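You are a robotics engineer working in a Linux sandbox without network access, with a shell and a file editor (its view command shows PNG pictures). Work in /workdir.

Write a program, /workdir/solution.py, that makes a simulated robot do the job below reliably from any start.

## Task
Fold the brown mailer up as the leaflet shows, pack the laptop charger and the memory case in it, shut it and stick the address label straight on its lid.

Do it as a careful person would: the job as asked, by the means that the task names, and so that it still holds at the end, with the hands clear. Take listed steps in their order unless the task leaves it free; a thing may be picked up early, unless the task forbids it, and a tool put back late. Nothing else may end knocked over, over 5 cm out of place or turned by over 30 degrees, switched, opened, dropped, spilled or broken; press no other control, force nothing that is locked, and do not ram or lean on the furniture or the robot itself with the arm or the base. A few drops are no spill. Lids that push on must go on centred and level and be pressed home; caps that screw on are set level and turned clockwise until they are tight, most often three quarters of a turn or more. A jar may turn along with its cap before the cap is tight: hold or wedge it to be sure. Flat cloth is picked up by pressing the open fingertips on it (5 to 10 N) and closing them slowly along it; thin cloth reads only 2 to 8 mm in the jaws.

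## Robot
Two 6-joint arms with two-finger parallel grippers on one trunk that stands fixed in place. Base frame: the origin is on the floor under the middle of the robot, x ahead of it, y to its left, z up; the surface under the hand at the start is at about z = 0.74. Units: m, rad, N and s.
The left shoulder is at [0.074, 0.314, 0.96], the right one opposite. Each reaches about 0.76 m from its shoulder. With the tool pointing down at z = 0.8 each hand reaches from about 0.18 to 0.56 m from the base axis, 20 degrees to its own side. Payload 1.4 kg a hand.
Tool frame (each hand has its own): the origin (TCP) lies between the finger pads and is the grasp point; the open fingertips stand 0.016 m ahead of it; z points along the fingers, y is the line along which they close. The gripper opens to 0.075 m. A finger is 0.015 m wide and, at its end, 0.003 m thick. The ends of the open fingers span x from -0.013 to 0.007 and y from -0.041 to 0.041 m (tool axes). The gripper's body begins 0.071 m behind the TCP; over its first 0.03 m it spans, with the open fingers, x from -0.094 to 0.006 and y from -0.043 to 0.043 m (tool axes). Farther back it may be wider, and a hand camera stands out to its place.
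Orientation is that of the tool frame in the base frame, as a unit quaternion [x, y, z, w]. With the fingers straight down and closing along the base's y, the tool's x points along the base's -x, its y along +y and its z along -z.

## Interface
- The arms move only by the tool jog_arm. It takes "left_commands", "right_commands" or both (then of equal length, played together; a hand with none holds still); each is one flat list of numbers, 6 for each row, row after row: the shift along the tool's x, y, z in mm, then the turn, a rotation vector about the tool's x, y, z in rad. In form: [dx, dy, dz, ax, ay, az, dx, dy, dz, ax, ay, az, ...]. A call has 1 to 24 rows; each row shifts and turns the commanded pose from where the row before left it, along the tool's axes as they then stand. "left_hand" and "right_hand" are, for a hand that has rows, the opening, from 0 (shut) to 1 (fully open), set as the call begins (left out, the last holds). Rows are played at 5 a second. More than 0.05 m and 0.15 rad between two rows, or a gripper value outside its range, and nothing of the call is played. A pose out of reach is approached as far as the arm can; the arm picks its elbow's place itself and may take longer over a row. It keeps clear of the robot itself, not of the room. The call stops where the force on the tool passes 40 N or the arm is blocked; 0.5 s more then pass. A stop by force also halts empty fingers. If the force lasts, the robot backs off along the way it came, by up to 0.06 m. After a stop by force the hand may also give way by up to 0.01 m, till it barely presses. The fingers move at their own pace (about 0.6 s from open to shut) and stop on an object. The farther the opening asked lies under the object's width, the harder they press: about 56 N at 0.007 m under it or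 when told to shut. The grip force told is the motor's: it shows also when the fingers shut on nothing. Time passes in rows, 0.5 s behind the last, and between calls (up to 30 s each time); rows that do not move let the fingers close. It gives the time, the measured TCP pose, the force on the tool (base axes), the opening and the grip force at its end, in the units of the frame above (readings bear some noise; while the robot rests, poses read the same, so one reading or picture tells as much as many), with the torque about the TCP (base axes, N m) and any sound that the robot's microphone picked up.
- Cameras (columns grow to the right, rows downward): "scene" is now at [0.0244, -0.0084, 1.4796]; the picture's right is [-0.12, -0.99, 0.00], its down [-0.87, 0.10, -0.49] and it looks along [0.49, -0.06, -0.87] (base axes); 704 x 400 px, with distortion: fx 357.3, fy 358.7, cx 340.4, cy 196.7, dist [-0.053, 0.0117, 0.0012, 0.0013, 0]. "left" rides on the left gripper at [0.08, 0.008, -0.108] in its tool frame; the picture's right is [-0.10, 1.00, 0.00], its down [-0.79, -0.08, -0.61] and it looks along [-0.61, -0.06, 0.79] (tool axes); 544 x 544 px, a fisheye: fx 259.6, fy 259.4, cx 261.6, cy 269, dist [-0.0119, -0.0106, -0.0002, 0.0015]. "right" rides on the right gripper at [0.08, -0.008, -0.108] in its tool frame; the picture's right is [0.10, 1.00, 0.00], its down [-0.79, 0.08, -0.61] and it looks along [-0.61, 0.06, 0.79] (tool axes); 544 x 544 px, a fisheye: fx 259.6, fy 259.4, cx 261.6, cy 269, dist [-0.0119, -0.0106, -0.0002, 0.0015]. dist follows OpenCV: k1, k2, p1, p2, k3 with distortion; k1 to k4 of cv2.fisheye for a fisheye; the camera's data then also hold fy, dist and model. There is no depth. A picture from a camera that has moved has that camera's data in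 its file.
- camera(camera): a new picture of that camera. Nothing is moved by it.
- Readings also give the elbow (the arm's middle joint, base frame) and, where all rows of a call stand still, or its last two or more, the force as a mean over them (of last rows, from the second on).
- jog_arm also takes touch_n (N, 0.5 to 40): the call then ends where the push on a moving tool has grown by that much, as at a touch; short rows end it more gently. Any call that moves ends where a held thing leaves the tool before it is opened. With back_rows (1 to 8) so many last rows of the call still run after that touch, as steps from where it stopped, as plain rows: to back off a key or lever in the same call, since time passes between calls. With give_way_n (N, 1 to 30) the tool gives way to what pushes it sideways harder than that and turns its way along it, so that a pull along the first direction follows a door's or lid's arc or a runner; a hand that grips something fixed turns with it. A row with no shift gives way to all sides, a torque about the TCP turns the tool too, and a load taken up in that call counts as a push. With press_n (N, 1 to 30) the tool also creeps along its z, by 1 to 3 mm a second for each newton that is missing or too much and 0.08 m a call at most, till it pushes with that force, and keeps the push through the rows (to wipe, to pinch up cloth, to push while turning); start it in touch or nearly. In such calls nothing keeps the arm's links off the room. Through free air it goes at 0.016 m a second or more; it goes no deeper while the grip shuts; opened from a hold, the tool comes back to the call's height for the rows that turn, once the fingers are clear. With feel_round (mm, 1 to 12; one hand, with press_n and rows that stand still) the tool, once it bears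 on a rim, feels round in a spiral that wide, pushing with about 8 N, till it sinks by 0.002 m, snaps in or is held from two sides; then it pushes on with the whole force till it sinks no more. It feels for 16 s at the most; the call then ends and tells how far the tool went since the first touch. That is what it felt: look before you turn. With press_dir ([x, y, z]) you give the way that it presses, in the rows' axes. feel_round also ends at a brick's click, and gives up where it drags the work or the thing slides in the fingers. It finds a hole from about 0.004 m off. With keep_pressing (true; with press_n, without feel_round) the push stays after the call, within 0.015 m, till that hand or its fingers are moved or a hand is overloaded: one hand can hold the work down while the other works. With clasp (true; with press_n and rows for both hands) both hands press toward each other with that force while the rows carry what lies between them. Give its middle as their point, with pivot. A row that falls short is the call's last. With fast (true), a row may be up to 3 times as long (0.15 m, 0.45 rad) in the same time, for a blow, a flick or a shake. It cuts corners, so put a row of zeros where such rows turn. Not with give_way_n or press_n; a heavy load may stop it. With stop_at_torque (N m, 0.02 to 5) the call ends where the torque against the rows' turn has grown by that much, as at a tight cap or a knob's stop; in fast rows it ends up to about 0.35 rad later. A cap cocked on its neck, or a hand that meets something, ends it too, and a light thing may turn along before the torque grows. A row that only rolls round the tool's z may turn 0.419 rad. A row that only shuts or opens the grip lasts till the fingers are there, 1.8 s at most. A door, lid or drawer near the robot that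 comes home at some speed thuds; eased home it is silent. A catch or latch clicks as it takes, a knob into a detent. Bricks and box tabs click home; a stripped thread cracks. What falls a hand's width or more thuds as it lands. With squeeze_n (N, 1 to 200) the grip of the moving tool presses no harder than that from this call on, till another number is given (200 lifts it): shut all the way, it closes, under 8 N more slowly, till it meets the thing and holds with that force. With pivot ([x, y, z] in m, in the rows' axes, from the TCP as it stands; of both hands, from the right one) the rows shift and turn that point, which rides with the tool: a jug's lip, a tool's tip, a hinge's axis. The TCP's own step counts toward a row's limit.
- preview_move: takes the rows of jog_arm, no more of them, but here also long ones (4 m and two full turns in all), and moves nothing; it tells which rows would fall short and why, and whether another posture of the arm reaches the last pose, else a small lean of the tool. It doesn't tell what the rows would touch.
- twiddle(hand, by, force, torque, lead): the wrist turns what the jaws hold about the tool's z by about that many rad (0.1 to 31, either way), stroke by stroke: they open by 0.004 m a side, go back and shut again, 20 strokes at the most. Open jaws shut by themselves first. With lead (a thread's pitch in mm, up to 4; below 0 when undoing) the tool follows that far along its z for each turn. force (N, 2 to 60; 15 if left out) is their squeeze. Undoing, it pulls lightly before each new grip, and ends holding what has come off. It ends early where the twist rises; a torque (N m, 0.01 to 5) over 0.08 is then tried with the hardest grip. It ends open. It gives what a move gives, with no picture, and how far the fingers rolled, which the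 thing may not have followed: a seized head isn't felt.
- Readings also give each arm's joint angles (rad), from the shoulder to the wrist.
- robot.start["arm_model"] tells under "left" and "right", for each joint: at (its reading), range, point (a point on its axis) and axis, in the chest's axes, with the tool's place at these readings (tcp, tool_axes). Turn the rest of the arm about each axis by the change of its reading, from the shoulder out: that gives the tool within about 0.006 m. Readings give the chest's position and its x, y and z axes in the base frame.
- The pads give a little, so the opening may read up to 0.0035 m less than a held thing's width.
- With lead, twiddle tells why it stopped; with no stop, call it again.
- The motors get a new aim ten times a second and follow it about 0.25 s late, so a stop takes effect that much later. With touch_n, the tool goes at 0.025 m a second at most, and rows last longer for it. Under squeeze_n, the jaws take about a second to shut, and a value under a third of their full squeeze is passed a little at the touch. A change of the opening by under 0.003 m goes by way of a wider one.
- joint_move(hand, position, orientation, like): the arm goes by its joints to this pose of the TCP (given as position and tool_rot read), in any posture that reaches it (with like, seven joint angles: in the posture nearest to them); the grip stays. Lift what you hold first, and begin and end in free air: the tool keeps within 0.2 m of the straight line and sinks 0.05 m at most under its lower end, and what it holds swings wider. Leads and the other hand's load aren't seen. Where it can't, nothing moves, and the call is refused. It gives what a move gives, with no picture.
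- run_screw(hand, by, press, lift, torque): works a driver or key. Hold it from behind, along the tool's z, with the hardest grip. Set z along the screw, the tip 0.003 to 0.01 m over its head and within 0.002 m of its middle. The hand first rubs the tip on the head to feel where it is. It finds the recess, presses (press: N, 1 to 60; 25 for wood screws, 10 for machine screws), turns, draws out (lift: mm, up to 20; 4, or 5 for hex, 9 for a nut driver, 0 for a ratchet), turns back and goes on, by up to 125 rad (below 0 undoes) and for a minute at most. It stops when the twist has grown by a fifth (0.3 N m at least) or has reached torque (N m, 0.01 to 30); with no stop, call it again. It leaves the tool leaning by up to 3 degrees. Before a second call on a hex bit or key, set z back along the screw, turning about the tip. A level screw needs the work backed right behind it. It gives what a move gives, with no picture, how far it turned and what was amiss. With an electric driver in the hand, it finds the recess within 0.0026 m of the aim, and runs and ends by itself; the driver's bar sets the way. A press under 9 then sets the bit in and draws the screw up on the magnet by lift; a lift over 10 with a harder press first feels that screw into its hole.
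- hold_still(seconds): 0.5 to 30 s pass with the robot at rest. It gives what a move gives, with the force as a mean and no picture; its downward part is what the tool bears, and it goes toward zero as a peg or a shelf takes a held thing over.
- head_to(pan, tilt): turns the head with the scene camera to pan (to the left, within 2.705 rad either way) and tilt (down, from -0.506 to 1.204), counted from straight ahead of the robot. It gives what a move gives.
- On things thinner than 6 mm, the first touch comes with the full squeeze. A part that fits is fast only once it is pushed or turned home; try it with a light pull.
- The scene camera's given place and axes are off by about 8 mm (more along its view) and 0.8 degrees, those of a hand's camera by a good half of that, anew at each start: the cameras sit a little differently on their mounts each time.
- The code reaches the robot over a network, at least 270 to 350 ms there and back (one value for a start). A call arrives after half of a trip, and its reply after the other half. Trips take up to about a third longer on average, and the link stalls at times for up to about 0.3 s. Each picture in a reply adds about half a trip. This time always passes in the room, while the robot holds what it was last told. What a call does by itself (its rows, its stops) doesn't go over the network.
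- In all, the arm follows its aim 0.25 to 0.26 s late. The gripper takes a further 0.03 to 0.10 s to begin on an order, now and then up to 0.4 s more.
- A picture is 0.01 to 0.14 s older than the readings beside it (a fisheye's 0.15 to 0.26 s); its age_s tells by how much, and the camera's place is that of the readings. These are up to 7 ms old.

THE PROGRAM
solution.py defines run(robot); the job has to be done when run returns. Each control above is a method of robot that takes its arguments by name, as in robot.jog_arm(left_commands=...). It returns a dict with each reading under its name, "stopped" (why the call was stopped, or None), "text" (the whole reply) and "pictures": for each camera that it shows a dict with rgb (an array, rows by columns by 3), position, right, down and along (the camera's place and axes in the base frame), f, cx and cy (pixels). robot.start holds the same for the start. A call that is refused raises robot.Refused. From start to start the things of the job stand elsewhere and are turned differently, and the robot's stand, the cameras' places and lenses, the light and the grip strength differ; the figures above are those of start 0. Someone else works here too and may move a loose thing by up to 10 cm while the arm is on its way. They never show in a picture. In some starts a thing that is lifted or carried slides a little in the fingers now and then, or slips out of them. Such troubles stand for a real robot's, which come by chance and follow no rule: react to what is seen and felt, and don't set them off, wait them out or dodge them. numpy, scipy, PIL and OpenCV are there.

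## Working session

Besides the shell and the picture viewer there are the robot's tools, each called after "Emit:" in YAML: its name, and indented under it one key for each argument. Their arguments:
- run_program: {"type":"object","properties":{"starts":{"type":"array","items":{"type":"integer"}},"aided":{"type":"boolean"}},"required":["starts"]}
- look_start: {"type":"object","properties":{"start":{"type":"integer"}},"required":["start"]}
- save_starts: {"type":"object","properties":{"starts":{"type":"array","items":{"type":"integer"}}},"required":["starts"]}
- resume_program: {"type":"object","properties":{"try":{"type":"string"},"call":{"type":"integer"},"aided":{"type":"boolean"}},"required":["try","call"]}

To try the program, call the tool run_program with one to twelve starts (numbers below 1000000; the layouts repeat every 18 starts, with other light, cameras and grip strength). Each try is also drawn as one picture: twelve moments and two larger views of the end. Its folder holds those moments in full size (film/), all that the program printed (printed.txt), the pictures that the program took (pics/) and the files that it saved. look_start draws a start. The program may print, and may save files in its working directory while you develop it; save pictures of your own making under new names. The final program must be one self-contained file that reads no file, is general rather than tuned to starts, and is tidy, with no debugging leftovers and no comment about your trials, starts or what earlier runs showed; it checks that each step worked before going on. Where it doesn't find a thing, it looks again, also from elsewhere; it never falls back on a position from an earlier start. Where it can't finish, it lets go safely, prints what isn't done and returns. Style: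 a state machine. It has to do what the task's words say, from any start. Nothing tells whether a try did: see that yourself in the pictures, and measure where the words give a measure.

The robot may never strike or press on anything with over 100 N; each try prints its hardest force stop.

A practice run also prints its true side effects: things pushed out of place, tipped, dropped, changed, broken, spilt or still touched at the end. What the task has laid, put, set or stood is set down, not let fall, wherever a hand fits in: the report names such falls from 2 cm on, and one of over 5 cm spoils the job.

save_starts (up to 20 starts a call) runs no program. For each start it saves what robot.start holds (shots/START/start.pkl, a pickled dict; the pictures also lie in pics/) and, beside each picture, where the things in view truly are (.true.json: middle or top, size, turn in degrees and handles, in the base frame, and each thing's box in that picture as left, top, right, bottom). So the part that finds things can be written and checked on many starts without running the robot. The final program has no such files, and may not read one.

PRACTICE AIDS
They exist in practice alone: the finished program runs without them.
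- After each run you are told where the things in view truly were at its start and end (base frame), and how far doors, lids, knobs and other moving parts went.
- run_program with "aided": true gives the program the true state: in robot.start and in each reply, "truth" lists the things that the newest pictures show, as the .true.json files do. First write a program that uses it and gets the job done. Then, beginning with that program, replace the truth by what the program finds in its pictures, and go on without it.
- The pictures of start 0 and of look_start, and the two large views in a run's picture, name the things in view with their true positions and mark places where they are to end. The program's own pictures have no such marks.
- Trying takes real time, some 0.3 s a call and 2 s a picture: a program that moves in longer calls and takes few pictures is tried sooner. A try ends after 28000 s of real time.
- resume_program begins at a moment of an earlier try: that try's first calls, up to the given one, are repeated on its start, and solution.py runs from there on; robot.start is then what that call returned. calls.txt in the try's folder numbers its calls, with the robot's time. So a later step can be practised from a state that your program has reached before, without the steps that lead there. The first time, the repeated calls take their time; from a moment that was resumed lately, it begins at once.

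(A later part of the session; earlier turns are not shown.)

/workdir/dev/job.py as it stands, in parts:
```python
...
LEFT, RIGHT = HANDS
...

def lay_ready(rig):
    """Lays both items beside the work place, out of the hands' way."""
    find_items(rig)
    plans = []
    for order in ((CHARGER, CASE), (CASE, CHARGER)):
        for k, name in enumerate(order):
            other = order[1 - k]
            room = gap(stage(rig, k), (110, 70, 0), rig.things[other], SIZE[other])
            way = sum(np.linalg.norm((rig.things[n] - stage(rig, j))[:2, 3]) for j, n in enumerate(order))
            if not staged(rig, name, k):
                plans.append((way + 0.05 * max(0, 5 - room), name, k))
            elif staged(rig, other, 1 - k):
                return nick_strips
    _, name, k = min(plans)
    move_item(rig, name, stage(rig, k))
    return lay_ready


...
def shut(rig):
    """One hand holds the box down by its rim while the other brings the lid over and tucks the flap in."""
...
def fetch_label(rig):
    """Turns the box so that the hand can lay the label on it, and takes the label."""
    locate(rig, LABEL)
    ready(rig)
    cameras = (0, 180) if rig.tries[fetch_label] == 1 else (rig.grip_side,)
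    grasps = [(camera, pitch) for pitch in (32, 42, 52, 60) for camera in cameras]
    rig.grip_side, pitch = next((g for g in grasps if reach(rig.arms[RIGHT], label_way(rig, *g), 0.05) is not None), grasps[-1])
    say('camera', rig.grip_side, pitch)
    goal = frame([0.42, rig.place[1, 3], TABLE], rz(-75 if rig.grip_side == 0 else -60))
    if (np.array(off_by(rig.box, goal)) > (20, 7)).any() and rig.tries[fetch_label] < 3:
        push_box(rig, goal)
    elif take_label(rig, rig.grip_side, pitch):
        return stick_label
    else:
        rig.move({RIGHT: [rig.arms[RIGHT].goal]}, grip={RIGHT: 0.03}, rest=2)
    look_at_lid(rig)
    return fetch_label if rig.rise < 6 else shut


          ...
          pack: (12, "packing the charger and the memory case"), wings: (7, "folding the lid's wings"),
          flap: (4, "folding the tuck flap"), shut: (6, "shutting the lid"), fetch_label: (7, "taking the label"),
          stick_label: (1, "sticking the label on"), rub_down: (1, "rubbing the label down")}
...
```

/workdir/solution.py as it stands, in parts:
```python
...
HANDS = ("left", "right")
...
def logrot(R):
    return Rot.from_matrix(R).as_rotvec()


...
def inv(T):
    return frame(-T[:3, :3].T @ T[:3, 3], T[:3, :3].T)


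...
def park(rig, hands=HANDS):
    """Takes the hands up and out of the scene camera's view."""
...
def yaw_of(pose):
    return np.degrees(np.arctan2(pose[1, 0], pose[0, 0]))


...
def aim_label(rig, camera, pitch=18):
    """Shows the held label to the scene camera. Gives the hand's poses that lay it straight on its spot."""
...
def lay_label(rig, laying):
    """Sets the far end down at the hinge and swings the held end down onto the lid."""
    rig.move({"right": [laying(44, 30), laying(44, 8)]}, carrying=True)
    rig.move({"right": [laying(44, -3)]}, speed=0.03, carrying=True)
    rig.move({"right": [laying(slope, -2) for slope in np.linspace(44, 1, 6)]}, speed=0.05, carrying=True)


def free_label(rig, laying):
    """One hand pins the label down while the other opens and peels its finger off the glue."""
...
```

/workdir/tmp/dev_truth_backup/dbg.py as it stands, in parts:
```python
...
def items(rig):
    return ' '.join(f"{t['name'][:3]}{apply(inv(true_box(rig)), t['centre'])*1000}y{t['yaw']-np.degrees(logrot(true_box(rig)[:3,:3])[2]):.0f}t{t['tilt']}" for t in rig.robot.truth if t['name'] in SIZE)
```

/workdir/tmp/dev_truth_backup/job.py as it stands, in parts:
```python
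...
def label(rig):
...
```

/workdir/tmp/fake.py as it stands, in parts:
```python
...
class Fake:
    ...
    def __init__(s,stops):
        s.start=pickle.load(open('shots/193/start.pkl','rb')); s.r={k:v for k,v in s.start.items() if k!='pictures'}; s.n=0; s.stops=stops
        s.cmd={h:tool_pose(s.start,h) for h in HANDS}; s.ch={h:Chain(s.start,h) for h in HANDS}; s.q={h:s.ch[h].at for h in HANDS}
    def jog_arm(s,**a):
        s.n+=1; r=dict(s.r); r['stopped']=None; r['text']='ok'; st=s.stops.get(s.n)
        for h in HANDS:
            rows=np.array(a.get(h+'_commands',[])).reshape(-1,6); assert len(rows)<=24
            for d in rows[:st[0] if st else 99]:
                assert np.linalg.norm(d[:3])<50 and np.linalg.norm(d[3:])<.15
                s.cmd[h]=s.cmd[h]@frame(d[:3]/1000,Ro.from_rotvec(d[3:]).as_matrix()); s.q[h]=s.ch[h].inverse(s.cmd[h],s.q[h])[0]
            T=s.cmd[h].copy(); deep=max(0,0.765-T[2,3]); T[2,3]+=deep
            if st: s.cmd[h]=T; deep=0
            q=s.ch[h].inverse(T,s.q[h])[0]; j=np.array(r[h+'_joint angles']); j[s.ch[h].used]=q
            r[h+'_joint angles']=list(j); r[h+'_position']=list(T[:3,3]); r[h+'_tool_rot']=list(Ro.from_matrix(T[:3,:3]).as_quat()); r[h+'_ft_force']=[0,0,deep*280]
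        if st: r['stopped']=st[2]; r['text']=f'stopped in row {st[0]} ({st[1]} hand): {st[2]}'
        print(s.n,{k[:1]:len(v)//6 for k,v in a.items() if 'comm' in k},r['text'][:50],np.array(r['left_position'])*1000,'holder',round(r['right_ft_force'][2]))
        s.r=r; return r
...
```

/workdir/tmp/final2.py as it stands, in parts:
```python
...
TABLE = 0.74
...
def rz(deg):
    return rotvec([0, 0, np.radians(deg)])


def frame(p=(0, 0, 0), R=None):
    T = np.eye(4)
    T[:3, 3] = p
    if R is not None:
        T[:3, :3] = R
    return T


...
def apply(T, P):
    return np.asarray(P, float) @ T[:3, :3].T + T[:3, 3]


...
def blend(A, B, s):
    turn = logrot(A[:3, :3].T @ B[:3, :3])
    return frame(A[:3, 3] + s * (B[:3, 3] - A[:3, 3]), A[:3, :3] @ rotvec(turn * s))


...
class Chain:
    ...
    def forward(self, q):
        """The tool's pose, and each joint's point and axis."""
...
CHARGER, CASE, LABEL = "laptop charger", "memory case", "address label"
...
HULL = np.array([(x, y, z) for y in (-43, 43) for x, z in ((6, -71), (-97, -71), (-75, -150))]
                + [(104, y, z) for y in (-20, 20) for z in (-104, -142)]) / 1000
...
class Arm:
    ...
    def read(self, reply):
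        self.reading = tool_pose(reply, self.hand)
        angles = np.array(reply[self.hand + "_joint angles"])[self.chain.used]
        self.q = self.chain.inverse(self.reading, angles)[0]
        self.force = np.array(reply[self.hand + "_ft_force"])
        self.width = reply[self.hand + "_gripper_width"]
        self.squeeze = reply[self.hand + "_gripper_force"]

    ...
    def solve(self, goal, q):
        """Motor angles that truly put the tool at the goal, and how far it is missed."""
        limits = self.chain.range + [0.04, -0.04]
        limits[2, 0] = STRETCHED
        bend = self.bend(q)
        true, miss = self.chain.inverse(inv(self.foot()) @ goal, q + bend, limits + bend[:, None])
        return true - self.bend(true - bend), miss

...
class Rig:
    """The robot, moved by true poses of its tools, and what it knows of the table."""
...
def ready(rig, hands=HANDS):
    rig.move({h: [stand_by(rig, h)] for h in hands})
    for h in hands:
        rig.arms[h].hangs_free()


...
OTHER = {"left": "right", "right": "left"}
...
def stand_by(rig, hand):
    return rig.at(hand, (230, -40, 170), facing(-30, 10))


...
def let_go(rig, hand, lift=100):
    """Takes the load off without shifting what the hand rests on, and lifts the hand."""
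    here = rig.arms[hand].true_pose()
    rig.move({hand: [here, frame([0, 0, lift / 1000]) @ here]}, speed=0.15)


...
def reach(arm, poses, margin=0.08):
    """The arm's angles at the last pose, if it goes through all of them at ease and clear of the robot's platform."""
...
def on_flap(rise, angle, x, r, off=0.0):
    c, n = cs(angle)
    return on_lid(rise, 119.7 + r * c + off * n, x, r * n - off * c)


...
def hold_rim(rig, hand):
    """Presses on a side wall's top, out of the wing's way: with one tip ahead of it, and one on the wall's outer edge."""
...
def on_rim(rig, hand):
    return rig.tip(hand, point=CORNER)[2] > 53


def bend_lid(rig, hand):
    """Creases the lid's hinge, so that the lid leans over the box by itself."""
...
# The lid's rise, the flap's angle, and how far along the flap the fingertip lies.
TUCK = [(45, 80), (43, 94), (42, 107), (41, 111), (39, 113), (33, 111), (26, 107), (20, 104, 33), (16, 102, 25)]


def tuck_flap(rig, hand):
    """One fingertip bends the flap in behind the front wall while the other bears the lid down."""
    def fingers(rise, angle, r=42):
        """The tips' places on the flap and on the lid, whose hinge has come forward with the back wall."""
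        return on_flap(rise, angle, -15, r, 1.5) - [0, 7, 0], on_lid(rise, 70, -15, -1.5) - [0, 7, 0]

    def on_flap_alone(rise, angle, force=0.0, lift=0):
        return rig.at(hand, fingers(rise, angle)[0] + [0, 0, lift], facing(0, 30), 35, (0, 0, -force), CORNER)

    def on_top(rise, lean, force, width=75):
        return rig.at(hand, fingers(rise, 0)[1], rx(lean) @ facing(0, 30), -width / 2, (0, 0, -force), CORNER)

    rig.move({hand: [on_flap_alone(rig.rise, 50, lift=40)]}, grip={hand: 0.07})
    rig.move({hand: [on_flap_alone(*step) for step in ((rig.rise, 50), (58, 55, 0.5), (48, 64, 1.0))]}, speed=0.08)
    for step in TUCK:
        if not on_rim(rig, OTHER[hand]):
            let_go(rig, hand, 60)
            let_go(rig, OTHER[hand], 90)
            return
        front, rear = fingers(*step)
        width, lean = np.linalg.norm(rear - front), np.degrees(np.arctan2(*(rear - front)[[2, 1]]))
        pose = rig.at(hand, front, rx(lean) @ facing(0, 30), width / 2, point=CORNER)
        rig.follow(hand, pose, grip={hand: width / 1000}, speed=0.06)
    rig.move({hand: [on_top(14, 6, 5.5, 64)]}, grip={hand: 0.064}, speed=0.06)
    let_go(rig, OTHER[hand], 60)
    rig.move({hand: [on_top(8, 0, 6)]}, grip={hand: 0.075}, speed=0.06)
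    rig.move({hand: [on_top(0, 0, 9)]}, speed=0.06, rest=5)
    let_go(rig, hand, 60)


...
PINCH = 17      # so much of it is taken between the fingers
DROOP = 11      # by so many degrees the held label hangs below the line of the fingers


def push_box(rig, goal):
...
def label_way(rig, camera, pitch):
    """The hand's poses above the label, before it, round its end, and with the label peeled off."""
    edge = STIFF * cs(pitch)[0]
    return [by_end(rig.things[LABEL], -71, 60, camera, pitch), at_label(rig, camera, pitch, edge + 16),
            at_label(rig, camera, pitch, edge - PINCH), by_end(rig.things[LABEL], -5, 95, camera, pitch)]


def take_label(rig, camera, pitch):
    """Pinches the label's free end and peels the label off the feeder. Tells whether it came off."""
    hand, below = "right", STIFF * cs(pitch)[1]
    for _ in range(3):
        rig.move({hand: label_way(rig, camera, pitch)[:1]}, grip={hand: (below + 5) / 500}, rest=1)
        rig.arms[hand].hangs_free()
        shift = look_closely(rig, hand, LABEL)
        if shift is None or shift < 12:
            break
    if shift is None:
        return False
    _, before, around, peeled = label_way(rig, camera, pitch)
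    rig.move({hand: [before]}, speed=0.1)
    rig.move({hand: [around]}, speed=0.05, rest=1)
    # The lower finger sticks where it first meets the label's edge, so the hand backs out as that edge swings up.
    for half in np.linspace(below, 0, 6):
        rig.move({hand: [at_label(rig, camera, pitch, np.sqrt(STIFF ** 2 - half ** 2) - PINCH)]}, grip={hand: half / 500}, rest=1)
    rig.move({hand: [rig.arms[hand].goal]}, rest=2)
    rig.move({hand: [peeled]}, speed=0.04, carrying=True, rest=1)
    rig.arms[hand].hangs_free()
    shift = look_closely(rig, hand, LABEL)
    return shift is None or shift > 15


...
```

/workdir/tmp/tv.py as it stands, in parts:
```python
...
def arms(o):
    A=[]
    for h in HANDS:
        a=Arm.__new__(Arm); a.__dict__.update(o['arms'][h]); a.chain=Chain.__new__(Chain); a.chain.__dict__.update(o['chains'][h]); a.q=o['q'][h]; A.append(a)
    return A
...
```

View /workdir/tmp/a.png

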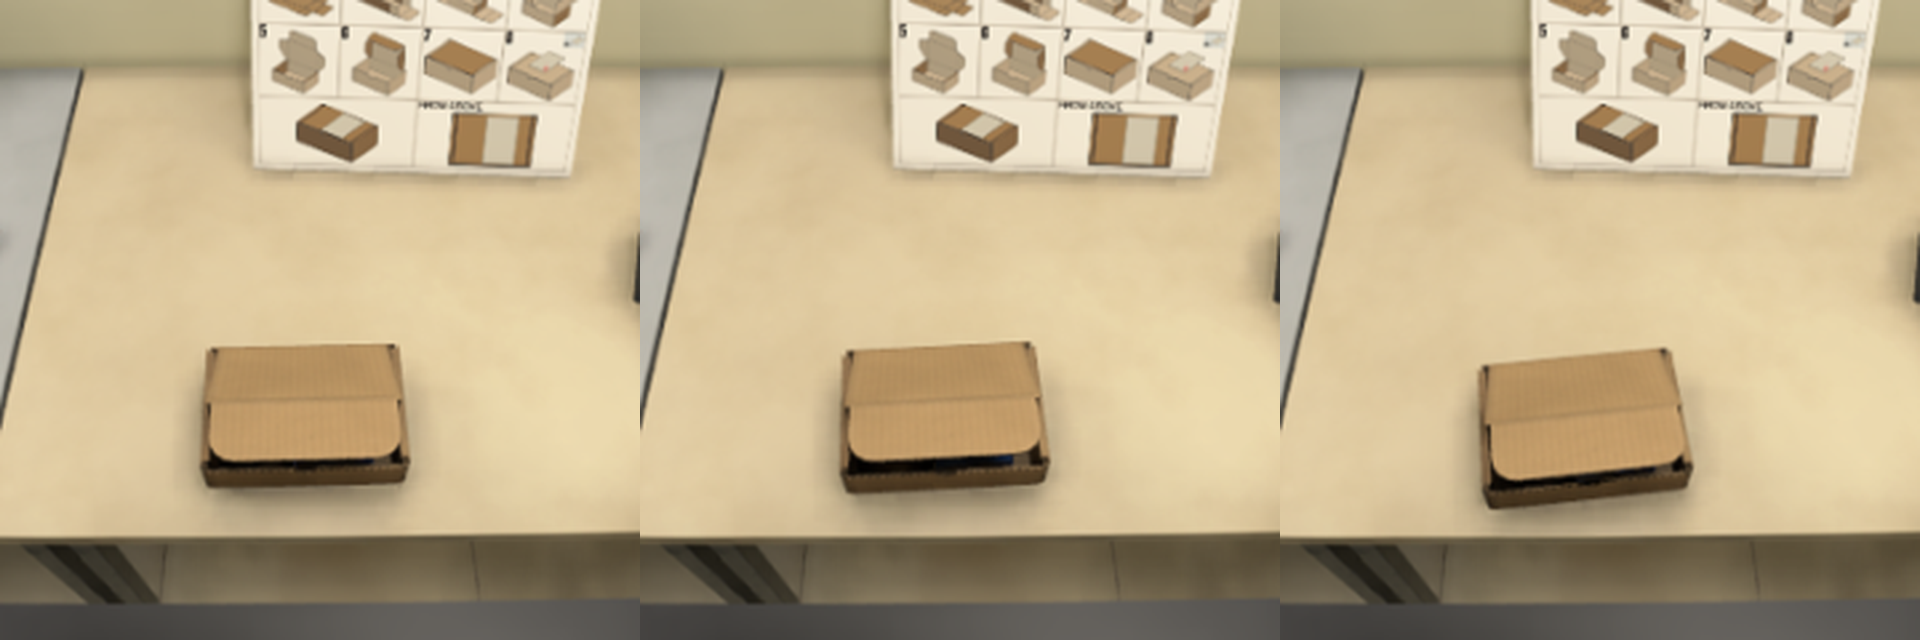

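```bash
cd /workdir; cp -r dev tmp/dev_final2; python3 - <<'E'
import re
def sub(f,a,b):
    s=open(f).read(); assert s.count(a)==1,(f,a,s.count(a)); open(f,'w').write(s.replace(a,b))
sub('dev/label.py','''def take_label(rig, camera, pitch):''','''def choose_pinch(rig, cameras):
    """The flattest grasp of the label that the arm reaches at ease, or else the steep one that it misses least."""
    arm = rig.arms["right"]
    for pitch, camera in product(PITCHES, cameras):
        if reach(arm, label_way(rig, camera, pitch), 0.05) is not None:
            return camera, pitch

    def shortfall(camera):
        q, misses, way = arm.aimed, [], [arm.goal] + label_way(rig, camera, PITCHES[-1])
        for (start, pose), s in product(zip(way, way[1:]), (0.25, 0.5, 0.75, 1)):
            q, miss = arm.solve(blend(start, pose, s), q)
            misses.append(miss)
        return max(misses)

    return min((0, 180), key=shortfall), PITCHES[-1]


def take_label(rig, camera, pitch):''')
sub('dev/label.py','''below the line of the fingers
''','''below the line of the fingers
PITCHES = (32, 42, 52, 60)
''')
sub('dev/job.py','''    cameras = (0, 180) if rig.tries[fetch_label] == 1 else (rig.grip_side,)
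    grasps = [(camera, pitch) for pitch in (32, 42, 52, 60) for camera in cameras]
    rig.grip_side, pitch = next((g for g in grasps if reach(rig.arms[RIGHT], label_way(rig, *g), 0.05) is not None), grasps[-1])
''','''    rig.grip_side, pitch = choose_pinch(rig, (0, 180) if rig.tries[fetch_label] == 1 else (rig.grip_side,))
''')
sub('dev/job.py','''    ready(rig)
    hold_rim(rig, LEFT)
    if on_rim(rig, LEFT) and rig.rise > 80:
        bend_lid(rig, RIGHT)
        rig.folds.update(B=91, L=24)
    if on_rim(rig, LEFT):
        tuck_flap(rig, RIGHT)
    else:
        let_go(rig, LEFT, 90)
''','''    holder, further = TUCKINGS[(rig.tries[shut] - 1) % len(TUCKINGS)] if rig.rise <= 80 else TUCKINGS[0]
    ready(rig)
    hold_rim(rig, holder)
    if on_rim(rig, holder) and rig.rise > 80:
        bend_lid(rig, OTHER[holder])
        rig.folds.update(B=91, L=24)
    if on_rim(rig, holder):
        tuck_flap(rig, OTHER[holder], further)
    else:
        let_go(rig, holder, 90)
''')
sub('dev/job.py','shut: (6,','shut: (9,')
sub('dev/lid.py','''(16, 102, 25)]
''','''(16, 102, 25)]
# One attempt after the other: the hand that holds the box, and by how many degrees further the flap is bent in.
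TUCKINGS = [("left", 0), ("left", 4), ("right", 2), ("right", 7), ("left", 9), ("right", -2), ("left", -3)]
''')
sub('dev/lid.py','def tuck_flap(rig, hand):','def tuck_flap(rig, hand, further):')
sub('dev/lid.py','return on_flap(rise, angle, -15, r, 1.5)','return on_flap(rise, angle + further, -15, r, 1.5)')
E
python3 final.py; python3 tmp/names.py; python3 tmp/unused.py; diff tmp/final2.py solution.py
cat > tmp/r9.py <<'E'
src=open('tmp/fake.py').read().split('f=Fake(')[0].replace("print(s.n,","(lambda *a:0)(s.n,").replace('shots/193','shots/187')
exec(src)
import solution as S, json, glob
S.look_at_lid=lambda rig:None
for t in range(1,9):
    rig=Rig(Fake({})); rig.box=rig.place=frame([0.352,0.025,TABLE],rz(-87)); rig.folds.update(B=91,L=48,T=50); rig.tries[shut]=t
    worst=[0]; 
    for a in rig.arms.values():
        def w(goal,q,o=a.solve): r=o(goal,q); worst[0]=max(worst[0],r[1]); return r
        a.solve=w
    shut(rig); print('shut',t,rig.rise,rig.robot.n,round(worst[0]*1000,1))
rng=np.random.default_rng(0)
L={0:(.578,-.356,-89),1:(.531,-.383,-54),2:(.473,-.351,-107),3:(.456,-.393,-114),4:(.382,-.42,-112),5:(.527,-.374,-65),6:(.458,-.285,-122),7:(.322,-.479,-105),8:(.533,-.454,-59),9:(.417,-.379,-112),10:(.524,-.251,-73),11:(.528,-.433,-108),12:(.413,-.418,-85),13:(.536,-.323,-64),14:(.453,-.389,-107),15:(.425,-.426,-72),16:(.476,-.287,-76),17:(.496,-.39,-64)}
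for k,(x,y,a) in L.items():
    out=[]
    for rep in range(8 if k==7 else 3):
        rig=Rig(Fake({})); rig.box=rig.place=frame([0.352,0.025,TABLE],rz(-90)); arm=rig.arms[RIGHT]
        arm.errors[:6]=rng.normal(0,0.04,6)*[.3,.3,.3,1,1,1.5]; ready(rig)
        rig.things[LABEL]=frame([x,y,.815],rz(a+rng.normal(0,2)))
        g=choose_pinch(rig,(0,180)); q=arm.aimed; st=arm.goal; m=[]
        for p in label_way(rig,*g):
            for s in (.25,.5,.75,1): q,e=arm.solve(blend(st,p,s),q)
            m.append(round(e*1000)); st=p
        out.append((g,m) if max(m) else g)
    print(k,out)
E
timeout 100 python3 tmp/r9.py
```

```text
unused ['run']
attrs set()
methods ['__init__', '__init__', '__init__', '__init__', '__init__']
long [1187, 1217, 1233, 1237, 1238, 1241, 1374, 1530]
nodoc []
1580a1581,1582
> # One attempt after the other: the hand that holds the box, and by how many degrees further the flap is bent in.
> TUCKINGS = [("left", 0), ("left", 4), ("right", 2), ("right", 7), ("left", 9), ("right", -2), ("left", -3)]
1583c1585
< def tuck_flap(rig, hand):
---
> def tuck_flap(rig, hand, further):
1587c1589
<         return on_flap(rise, angle, -15, r, 1.5) - [0, 7, 0], on_lid(rise, 70, -15, -1.5) - [0, 7, 0]
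---
>         return on_flap(rise, angle + further, -15, r, 1.5) - [0, 7, 0], on_lid(rise, 70, -15, -1.5) - [0, 7, 0]
1637a1640
> PITCHES = (32, 42, 52, 60)
1673a1677,1693
> def choose_pinch(rig, cameras):
>     """The flattest grasp of the label that the arm reaches at ease, or else the steep one that it misses least."""
>     arm = rig.arms["right"]
>     for pitch, camera in product(PITCHES, cameras):
>         if reach(arm, label_way(rig, camera, pitch), 0.05) is not None:
>             return camera, pitch
> 
>     def shortfall(camera):
>         q, misses, way = arm.aimed, [], [arm.goal] + label_way(rig, camera, PITCHES[-1])
>         for (start, pose), s in product(zip(way, way[1:]), (0.25, 0.5, 0.75, 1)):
>             q, miss = arm.solve(blend(start, pose, s), q)
>             misses.append(miss)
>         return max(misses)
> 
>     return min((0, 180), key=shortfall), PITCHES[-1]
> 
> 
1993a2014
>     holder, further = TUCKINGS[(rig.tries[shut] - 1) % len(TUCKINGS)] if rig.rise <= 80 else TUCKINGS[0]
1995,1997c2016,2018
<     hold_rim(rig, LEFT)
<     if on_rim(rig, LEFT) and rig.rise > 80:
<         bend_lid(rig, RIGHT)
---
>     hold_rim(rig, holder)
>     if on_rim(rig, holder) and rig.rise > 80:
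>         bend_lid(rig, OTHER[holder])
1999,2000c2020,2021
<     if on_rim(rig, LEFT):
<         tuck_flap(rig, RIGHT)
---
>     if on_rim(rig, holder):
>         tuck_flap(rig, OTHER[holder], further)
2002c2023
<         let_go(rig, LEFT, 90)
---
>         let_go(rig, holder, 90)
2011,2013c2032
<     cameras = (0, 180) if rig.tries[fetch_label] == 1 else (rig.grip_side,)
<     grasps = [(camera, pitch) for pitch in (32, 42, 52, 60) for camera in cameras]
<     rig.grip_side, pitch = next((g for g in grasps if reach(rig.arms[RIGHT], label_way(rig, *g), 0.05) is not None), grasps[-1])
---
>     rig.grip_side, pitch = choose_pinch(rig, (0, 180) if rig.tries[fetch_label] == 1 else (rig.grip_side,))
2053c2072
<           flap: (4, "folding the tuck flap"), shut: (6, "shutting the lid"), fetch_label: (7, "taking the label"),
---
>           flap: (4, "folding the tuck flap"), shut: (9, "shutting the lid"), fetch_label: (7, "taking the label"),
shut 1 41 7 0.0
shut 2 41 7 0.0
shut 3 41 7 0.0
shut 4 41 7 0.0
shut 5 41 7 0.0
shut 6 41 7 0.0
shut 7 41 7 0.0
shut 8 41 7 0.0
0 [(0, 32), (0, 32), (0, 32)]
1 [(180, 32), (180, 32), (180, 32)]
2 [(0, 32), (0, 32), (0, 32)]
3 [(0, 32), (0, 32), (0, 32)]
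4 [(0, 42), (0, 42), (0, 42)]
5 [(180, 32), (180, 32), (180, 32)]
6 [(0, 32), (0, 32), (0, 32)]
7 [(180, 42), (180, 42), (180, 42), (180, 42), (180, 42), (180, 42), (180, 42), (0, 52)]
8 [(180, 32), (180, 32), (180, 32)]
9 [(0, 32), (0, 32), (0, 42)]
10 [(0, 32), (0, 32), (0, 32)]
11 [(0, 32), (0, 32), (0, 32)]
12 [(180, 32), (180, 32), (180, 32)]
13 [(180, 32), (180, 32), (180, 32)]
14 [(0, 32), (0, 32), (0, 32)]
15 [(180, 32), (180, 32), (180, 32)]
16 [(0, 32), (0, 32), (0, 32)]
17 [(180, 32), (180, 32), (180, 32)]
```

```bash
cd /workdir; cat > tmp/r10.py <<'E'
src=open('tmp/fake.py').read().split('f=Fake(')[0].replace("print(s.n,","(lambda *a:0)(s.n,").replace('shots/193','shots/187')
exec(src)
import solution as S, types
S.look_at_lid=lambda rig:park(rig,HANDS)
S.on_rim=lambda *a:True
def watch(rig):
    worst=[0]; mv=rig.move
    def move(paths,*a,**k):
        r=mv(paths,*a,**k)
        for h,p in paths.items():
            g=inv(list(p)[-1])@rig.arms[h].goal
            worst[0]=max(worst[0],np.linalg.norm(g[:3,3])*1000,np.degrees(np.linalg.norm(logrot(g[:3,:3]))))
        return r
    rig.move=move; return worst
if sys.argv[1]=='a':
  for t in (1,3,4,5,6):
    rig=Rig(Fake({})); rig.box=rig.place=frame([0.352,0.025,TABLE],rz(-87)); rig.folds.update(B=91,L=48,T=50); rig.tries[shut]=t
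    w=watch(rig); shut(rig); print('shut',t,rig.rise,rig.robot.n,round(w[0],1))
S.locate=lambda *a:None
S.sight=lambda *a:(None,None,None); S.colours=lambda *a:None
S.fit_thing=lambda *a:types.SimpleNamespace(quality=0,pose=np.eye(4))
rng=np.random.default_rng(ord(sys.argv[1]))
for rep in range(5):
    rig=Rig(Fake({})); rig.box=rig.place=frame([0.352,0.025,TABLE],rz(-90)); arm=rig.arms[RIGHT]; rig.folds.update(B=90,L=90,T=90)
    arm.errors[:6]=rng.normal(0,0.04,6)*[.3,.3,.3,1,1,1.5]; park(rig,HANDS); w=watch(rig)
    rig.things[LABEL]=frame([.322,-.479,.815],rz(-105+rng.normal(0,2)))
    looks=iter([1,None]); S.look_closely=lambda *a:next(looks)
    log=[]; cp=choose_pinch
    S.choose_pinch=lambda *a:(log.append(cp(*a)),log[-1])[1]
    st=fetch_label
    try:
        while st is fetch_label:
            rig.tries[st]+=1; st=st(rig)
        w1=w[0]; laying=aim_label(rig,rig.grip_side); lay_label(rig,laying); free_label(rig,laying)
        print(log,round(w1,1),round(w[0],1),yaw_of(rig.box))
    except Trouble as e: print(log,e)
E
(timeout 100 python3 tmp/r10.py a > tmp/oa.txt 2>&1 &  timeout 100 python3 tmp/r10.py b > tmp/ob.txt 2>&1; wait); cat tmp/oa.txt tmp/ob.txt
```

```text
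shut 1 41 28 0.0
shut 3 41 28 0.0
shut 4 41 28 0.0
shut 5 41 28 0.0
shut 6 41 28 0.0
[(180, 42), (0, 60), (0, 52)] 2.7 2.7 -75.0
[(0, 52), (0, 52)] 0.0 0.0 -75.0
[(180, 42), (0, 60), (0, 52)] 1.8 1.8 -75.0
[(180, 42), (0, 60), (0, 52)] 3.9 3.9 -75.0
[(180, 42), (0, 60), (0, 52)] 3.5 3.5 -75.0
[(180, 42), (0, 60), (0, 52)] 1.0 1.0 -75.0
[(180, 42), (0, 60), (180, 60)] 2.2 2.2 -75.0
[(180, 42), (0, 60), (0, 52)] 0.6 0.6 -75.0
[(180, 42), (0, 60), (180, 60)] 1.1 1.1 -75.0
[(180, 42), (0, 60), (0, 52)] 2.3 2.3 -75.0
```

```bash
cd /workdir; grep -n "rig.place = \|self.place" dev/*.py; python3 - <<'E'
def sub(f,a,b):
    s=open(f).read(); assert s.count(a)==1,(f,a,s.count(a)); open(f,'w').write(s.replace(a,b))
sub('dev/job.py','''    ready(rig)
    rig.grip_side, pitch =''','''    ready(rig)
    # The wrist rolls the short way round, so the hand sets out with the same heading however the box is turned.
    rig.move({RIGHT: [rig.place @ inv(rig.box) @ stand_by(rig, RIGHT)]})
    rig.grip_side, pitch =''')
s=open('tmp/r10.py').read()
s=s.replace("if sys.argv[1]=='a':","if 0:").replace("for rep in range(5):","""L={0:(.578,-.356,-89),1:(.531,-.383,-54),2:(.473,-.351,-107),3:(.456,-.393,-114),4:(.382,-.42,-112),5:(.527,-.374,-65),6:(.458,-.285,-122),7:(.322,-.479,-105),8:(.533,-.454,-59),9:(.417,-.379,-112),10:(.524,-.251,-73),11:(.528,-.433,-108),12:(.413,-.418,-85),13:(.536,-.323,-64),14:(.453,-.389,-107),15:(.425,-.426,-72),16:(.476,-.287,-76),17:(.496,-.39,-64)}
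for rep in [7,7,7,7,12,12]+list(range(sys.argv[1]=='a',18,2)):""").replace("frame([.322,-.479,.815],rz(-105+","frame([*L[rep][:2],.815],rz(L[rep][2]+").replace("print(log","print(rep,log").replace("yaw_of(rig.box))","yaw_of(rig.box),arm.solve(label_way(rig,*log[-1])[2],arm.aimed)[0]*57.3)")
open('tmp/r10.py','w').write(s)
E
python3 final.py; (timeout 100 python3 tmp/r10.py a > tmp/oa.txt 2>&1 &  timeout 100 python3 tmp/r10.py b > tmp/ob.txt 2>&1; wait); cat tmp/oa.txt tmp/ob.txt
```

```text
dev/job.py:38:    rig.place = frame([0.357, np.clip(rig.things[LABEL][1, 3] + 0.335, 0.02, 0.06), TABLE], rz(-90))
dev/rig.py:16:        self.box = self.place = None                # where the mailer is, and where it is worked on
7 [(180, 42), (180, 42)] 2.7 2.7 -59.99999999999999 [   4.   55.  131.   83.  176. -116.]
7 [(0, 52), (0, 52)] 0.0 0.0 -75.0 [-31. -11. 166. -15.  83. -99.]
7 [(180, 42), (180, 42)] 1.8 1.8 -59.99999999999999 [   3.   57.  131.   84.  176. -116.]
7 [(180, 42), (180, 42)] 3.9 3.9 -59.99999999999999 [   3.   56.  130.   86.  176. -116.]
12 [(180, 32), (180, 32)] 3.5 3.5 -59.99999999999999 [-44.  20. 156. -37.  47.  55.]
12 [(180, 32), (180, 32)] 3.0 3.0 -59.99999999999999 [-45.  19. 157. -40.  47.  58.]
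1 [(180, 32), (180, 32)] 3.0 3.0 -59.99999999999999 [-32.  39. 110.   1.  42.  33.]
3 [(0, 32), (0, 32)] 0.0 0.0 -75.0 [  6.  21. 157. -52. 118. -69.]
5 [(180, 32), (180, 32)] 2.0 2.0 -59.99999999999999 [-32.  34. 124. -21.  49.  47.]
7 [(180, 42), (180, 42)] 0.9 0.9 -59.99999999999999 [   3.   59.  133.   86.  176. -116.]
9 [(0, 42), (0, 42)] 0.0 0.0 -75.0 [  5.   7. 160. -34. 107. -68.]
11 [(0, 32), (0, 32)] 0.0 0.0 -75.0 [ -6.  30. 144. -51. 102. -82.]
13 [(180, 32), (180, 32)] 2.1 2.1 -59.99999999999999 [-23.  34. 126. -23.  43.  59.]
15 [(180, 32), (180, 32)] 2.1 2.1 -59.99999999999999 [-47.  26. 137. -15.  40.  41.]
17 [(180, 32), (180, 32)] 1.0 1.0 -59.99999999999999 [-36.  33. 126. -16.  41.  43.]
7 [(180, 42), (180, 42)] 1.0 1.0 -59.99999999999999 [   4.   60.  131.   85.  176. -116.]
7 [(180, 42), (180, 42)] 2.2 2.2 -59.99999999999999 [   3.   59.  131.   86.  176. -116.]
7 [(180, 42), (180, 42)] 0.6 0.6 -59.99999999999999 [   4.   57.  132.   80.  176. -116.]
7 [(180, 42), (180, 42)] 1.1 1.1 -59.99999999999999 [   3.   59.  130.   85.  176. -116.]
12 [(180, 32), (180, 32)] 2.3 2.3 -59.99999999999999 [-45.  19. 156. -40.  51.  55.]
12 [(180, 32), (180, 32)] 1.1 1.1 -59.99999999999999 [-46.  19. 155. -42.  50.  55.]
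0 [(0, 32), (0, 32)] 0.0 0.0 -75.0 [ -5.  31. 136. -44.  81. -94.]
2 [(0, 32), (0, 32)] 0.0 0.0 -75.0 [  9.  21. 158. -52. 110. -78.]
4 [(0, 42), (0, 42)] 0.0 0.0 -75.0 [ -4.   2. 165. -34. 102. -76.]
6 [(0, 32), (0, 32)] 0.0 0.0 -75.0 [ 31.  27. 134. -16. 139. -38.]
8 [(180, 32), (180, 32)] 1.4 1.4 -59.99999999999999 [-42.  47.  94.  12.  37.  34.]
10 [(0, 32), (0, 32)] 0.0 0.0 -75.0 [  7.  25. 150. -53.  80. -99.]
12 [(180, 32), (180, 32)] 2.7 2.7 -59.99999999999999 [-46.  19. 159. -44.  52.  65.]
14 [(0, 32), (0, 32)] 0.0 0.0 -75.0 [  2.  21. 163. -58. 102. -76.]
16 [(0, 32), (0, 32)] 0.0 0.0 -75.0 [  4.  20. 163. -60.  85. -93.]
```

```bash
cd /workdir; grep -n "def allows" -A10 dev/rig.py; grep -n "^HULL\|^PLATFORM" -A3 dev/*.py; cat > tmp/r11.py <<'E'
exec(open('tmp/r7.py').read().split('for n in (7,187)')[0])
for (x,y,a),gs in (((.322,-.479,-105),((180,42),(180,52),(0,52))),((.413,-.418,-85),((180,32),)),((.382,-.42,-112),((0,42),)),((.453,-.389,-107),((0,32),))):
  for g in gs:
    rig=Rig(Fake(187)); rig.box=frame([.357,0.02,TABLE],rz(-90)); arm=rig.arms[RIGHT]; q=arm.aimed
    sb=stand_by(rig,RIGHT); st=arm.goal
    for s in np.linspace(0,1,9): q=arm.solve(blend(st,sb,s),q)[0]
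    rig.things[LABEL]=frame([x,y,.815],rz(a)); st=sb; print(x,y,g)
    for k,p in enumerate(label_way(rig,*g)):
        for s in (.25,.5,.75,1):
            q,e=arm.solve(blend(st,p,s),q); T,pts,_=arm.chain.forward(q); H=apply(T,HULL)
            if k==0 or s==1: print('  ',k,s,q*57.3,round(e*1000),'hull zmin',round(H[:,2].min()*1000),'to foot',round(np.linalg.norm(H[:,:2]-pts[0][:2],axis=1).min()*1000),'wrist',pts[4]*1000,pts[0]*1000)
        st=p
E
python3 tmp/r11.py
```

```text
102:    def allows(self, hand, q):
103-        """Whether the robot would let the arm take these angles."""
104-        arm = self.arms[hand]
105-        step = inv(arm.command) @ arm.chain.forward(q)[0]
106-        row = [float(v) for v in np.r_[step[:3, 3] * 1000, logrot(step[:3, :3])]]
107-        return "every row is in reach" in self.robot.preview_move(**{hand + "_commands": row})["text"]
108-
109-    def follow(self, hand, pose, **options):
110-        """Moves on to the pose against a springy load, aiming past it by as much as the arm has given way so far."""
111-        arm = self.arms[hand]
112-        aim = arm.solve(pose, arm.aimed)[0] + np.clip(arm.aimed - arm.q, -YIELD, YIELD)
dev/arm.py:7:HULL = np.array([(x, y, z) for y in (-43, 43) for x, z in ((6, -71), (-97, -71), (-75, -150))]
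dev/arm.py-8-                + [(104, y, z) for y in (-20, 20) for z in (-104, -142)]) / 1000
dev/arm.py-9-CUBE = 0.045 * slab([(-1, -1), (-1, 1), (1, 1), (1, -1)], -1, 1)
dev/arm.py-10-STIFFNESS = np.array([80, 80, 80, 30, 11.5, 10.0])
--
dev/shape.py:32:PLATFORM = slab([(0.06, -0.4), (0.163, -0.4), (0.163, 0.4), (0.06, 0.4)], 0.75, 0.893)
dev/shape.py-33-PANELS = list_panels()
dev/shape.py-34-CREASED = list(PANELS)[1:]      # front, back, lid, tuck flap; left and right: ears, wing, outer wall, top, inner wall
dev/shape.py-35-ON_LID = [name in ("L", "T", "lw", "rw") for name in PANELS]
0.322 -0.479 (180, 42)
   0 0.25 [ -4.  -9. 128.  48.  68. -24.] 0 hull zmin 968 to foot 112 wrist [ 337. -321. 1091.] [  60. -300.  919.]
   0 0.5 [-32. -17. 141.  38.  57.  -8.] 0 hull zmin 939 to foot 67 wrist [ 263. -426. 1067.] [  60. -300.  919.]
   0 0.75 [-57. -19. 151.  26.  49.  12.] 0 hull zmin 915 to foot 56 wrist [ 180. -485. 1038.] [  60. -300.  919.]
   0 1 [-73. -19. 159.  10.  51.  43.] 0 hull zmin 901 to foot 98 wrist [ 121. -502. 1017.] [  60. -300.  919.]
   1 1 [-68.  -8. 162.  -7.  53.  48.] 0 hull zmin 871 to foot 117 wrist [ 142. -505.  988.] [  60. -300.  919.]
   2 1 [-63.   3. 161. -21.  57.  54.] 0 hull zmin 849 to foot 141 wrist [ 168. -508.  968.] [  60. -300.  919.]
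   3 1 [-58. -15. 148.   7.  59.  58.] 0 hull zmin 936 to foot 164 wrist [ 191. -512. 1057.] [  60. -300.  919.]
0.322 -0.479 (180, 52)
   0 0.25 [ -3.  -7. 126.  50.  71. -22.] 0 hull zmin 971 to foot 113 wrist [ 344. -314. 1092.] [  60. -300.  919.]
   0 0.5 [-28. -15. 138.  41.  63.  -4.] 0 hull zmin 948 to foot 75 wrist [ 279. -416. 1074.] [  60. -300.  919.]
   0 0.75 [-51. -18. 146.  32.  59.  17.] 0 hull zmin 928 to foot 67 wrist [ 204. -480. 1053.] [  60. -300.  919.]
   0 1 [-67. -18. 152.  21.  61.  45.] 0 hull zmin 917 to foot 115 wrist [ 147. -508. 1036.] [  60. -300.  919.]
   1 1 [-61.  -8. 153.   6.  64.  51.] 0 hull zmin 888 to foot 143 wrist [ 177. -513. 1008.] [  60. -300.  919.]
   2 1 [-57.   2. 153.  -5.  65.  54.] 0 hull zmin 862 to foot 163 wrist [ 198. -516.  983.] [  60. -300.  919.]
   3 1 [-54. -12. 139.  21.  67.  57.] 0 hull zmin 952 to foot 181 wrist [ 217. -520. 1074.] [  60. -300.  919.]
0.322 -0.479 (0, 52)
   0 0.25 [ 13.  -8. 126.  53.  88. -50.] 0 hull zmin 981 to foot 169 wrist [ 331. -237. 1093.] [  60. -300.  919.]
   0 0.5 [  3. -22. 141.  44.  92. -65.] 0 hull zmin 961 to foot 161 wrist [ 284. -289. 1081.] [  60. -300.  919.]
   0 0.75 [-15. -35. 154.  34.  89. -86.] 0 hull zmin 940 to foot 122 wrist [ 234. -347. 1065.] [  60. -300.  919.]
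   0 1 [ -42.  -40.  163.   22.   74. -112.] 0 hull zmin 917 to foot 97 wrist [ 181. -410. 1041.] [  60. -300.  919.]
   1 1 [ -38.  -25.  165.    4.   76. -108.] 0 hull zmin 888 to foot 124 wrist [ 209. -415. 1013.] [  60. -300.  919.]
   2 1 [ -35.  -10.  165.  -11.   78. -106.] 0 hull zmin 862 to foot 143 wrist [ 229. -419.  987.] [  60. -300.  919.]
   3 1 [ -33.  -24.  148.   19.   79. -105.] 0 hull zmin 952 to foot 161 wrist [ 247. -423. 1077.] [  60. -300.  919.]
0.413 -0.418 (180, 32)
   0 0.25 [ -4.  -2. 122.  49.  65. -29.] 0 hull zmin 965 to foot 143 wrist [ 365. -319. 1087.] [  60. -300.  919.]
   0 0.5 [-26.  -4. 132.  36.  51. -13.] 0 hull zmin 931 to foot 115 wrist [ 320. -425. 1058.] [  60. -300.  919.]
   0 0.75 [-43.  -3. 143.  15.  42.  12.] 0 hull zmin 904 to foot 110 wrist [ 260. -488. 1024.] [  60. -300.  919.]
   0 1 [-54.  -0. 155. -14.  43.  49.] 0 hull zmin 885 to foot 134 wrist [ 210. -507.  997.] [  60. -300.  919.]
   1 1 [-52.  11. 156. -29.  45.  51.] 0 hull zmin 850 to foot 144 wrist [ 222. -505.  963.] [  60. -300.  919.]
   2 1 [-46.  20. 154. -39.  49.  57.] 0 hull zmin 833 to foot 171 wrist [ 250. -499.  948.] [  60. -300.  919.]
   3 1 [-42.   0. 145. -13.  52.  61.] 0 hull zmin 920 to foot 197 wrist [ 278. -495. 1036.] [  60. -300.  919.]
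0.382 -0.42 (0, 42)
   0 0.25 [ 17.  -5. 124.  50.  91. -45.] 0 hull zmin 979 to foot 169 wrist [ 341. -213. 1092.] [  60. -300.  919.]
   0 0.5 [ 14. -15. 138.  37. 100. -51.] 0 hull zmin 955 to foot 157 wrist [ 304. -238. 1077.] [  60. -300.  919.]
   0 0.75 [  9. -25. 153.  21. 106. -61.] 0 hull zmin 929 to foot 157 wrist [ 269. -267. 1055.] [  60. -300.  919.]
   0 1 [ -0. -31. 168.  -3. 106. -75.] 0 hull zmin 901 to foot 148 wrist [ 235. -301. 1025.] [  60. -300.  919.]
   1 1 [ -3. -14. 170. -22. 104. -77.] 0 hull zmin 871 to foot 164 wrist [ 252. -309.  995.] [  60. -300.  919.]
   2 1 [ -5.   2. 167. -36. 102. -79.] 0 hull zmin 849 to foot 185 wrist [ 275. -320.  973.] [  60. -300.  919.]
   3 1 [ -7. -18. 152.  -2. 101. -80.] 0 hull zmin 936 to foot 205 wrist [ 295. -329. 1061.] [  60. -300.  919.]
0.453 -0.389 (0, 32)
   0 0.25 [ 18.  -3. 123.  47.  92. -45.] 0 hull zmin 975 to foot 180 wrist [ 349. -205. 1092.] [  60. -300.  919.]
   0 0.5 [ 16. -11. 137.  29. 102. -52.] 0 hull zmin 948 to foot 177 wrist [ 320. -223. 1074.] [  60. -300.  919.]
   0 0.75 [ 13. -15. 152.   4. 109. -63.] 0 hull zmin 917 to foot 183 wrist [ 295. -247. 1044.] [  60. -300.  919.]
   0 1 [  6.  -7. 166. -36. 109. -77.] 0 hull zmin 885 to foot 198 wrist [ 272. -278. 1004.] [  60. -300.  919.]
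   1 1 [  5.  10. 167. -53. 108. -78.] 0 hull zmin 850 to foot 207 wrist [ 283. -281.  970.] [  60. -300.  919.]
   2 1 [  2.  21. 161. -58. 106. -80.] 0 hull zmin 833 to foot 232 wrist [ 310. -291.  953.] [  60. -300.  919.]
   3 1 [  0.  -2. 150. -25. 105. -81.] 0 hull zmin 920 to foot 256 wrist [ 335. -299. 1040.] [  60. -300.  919.]
```

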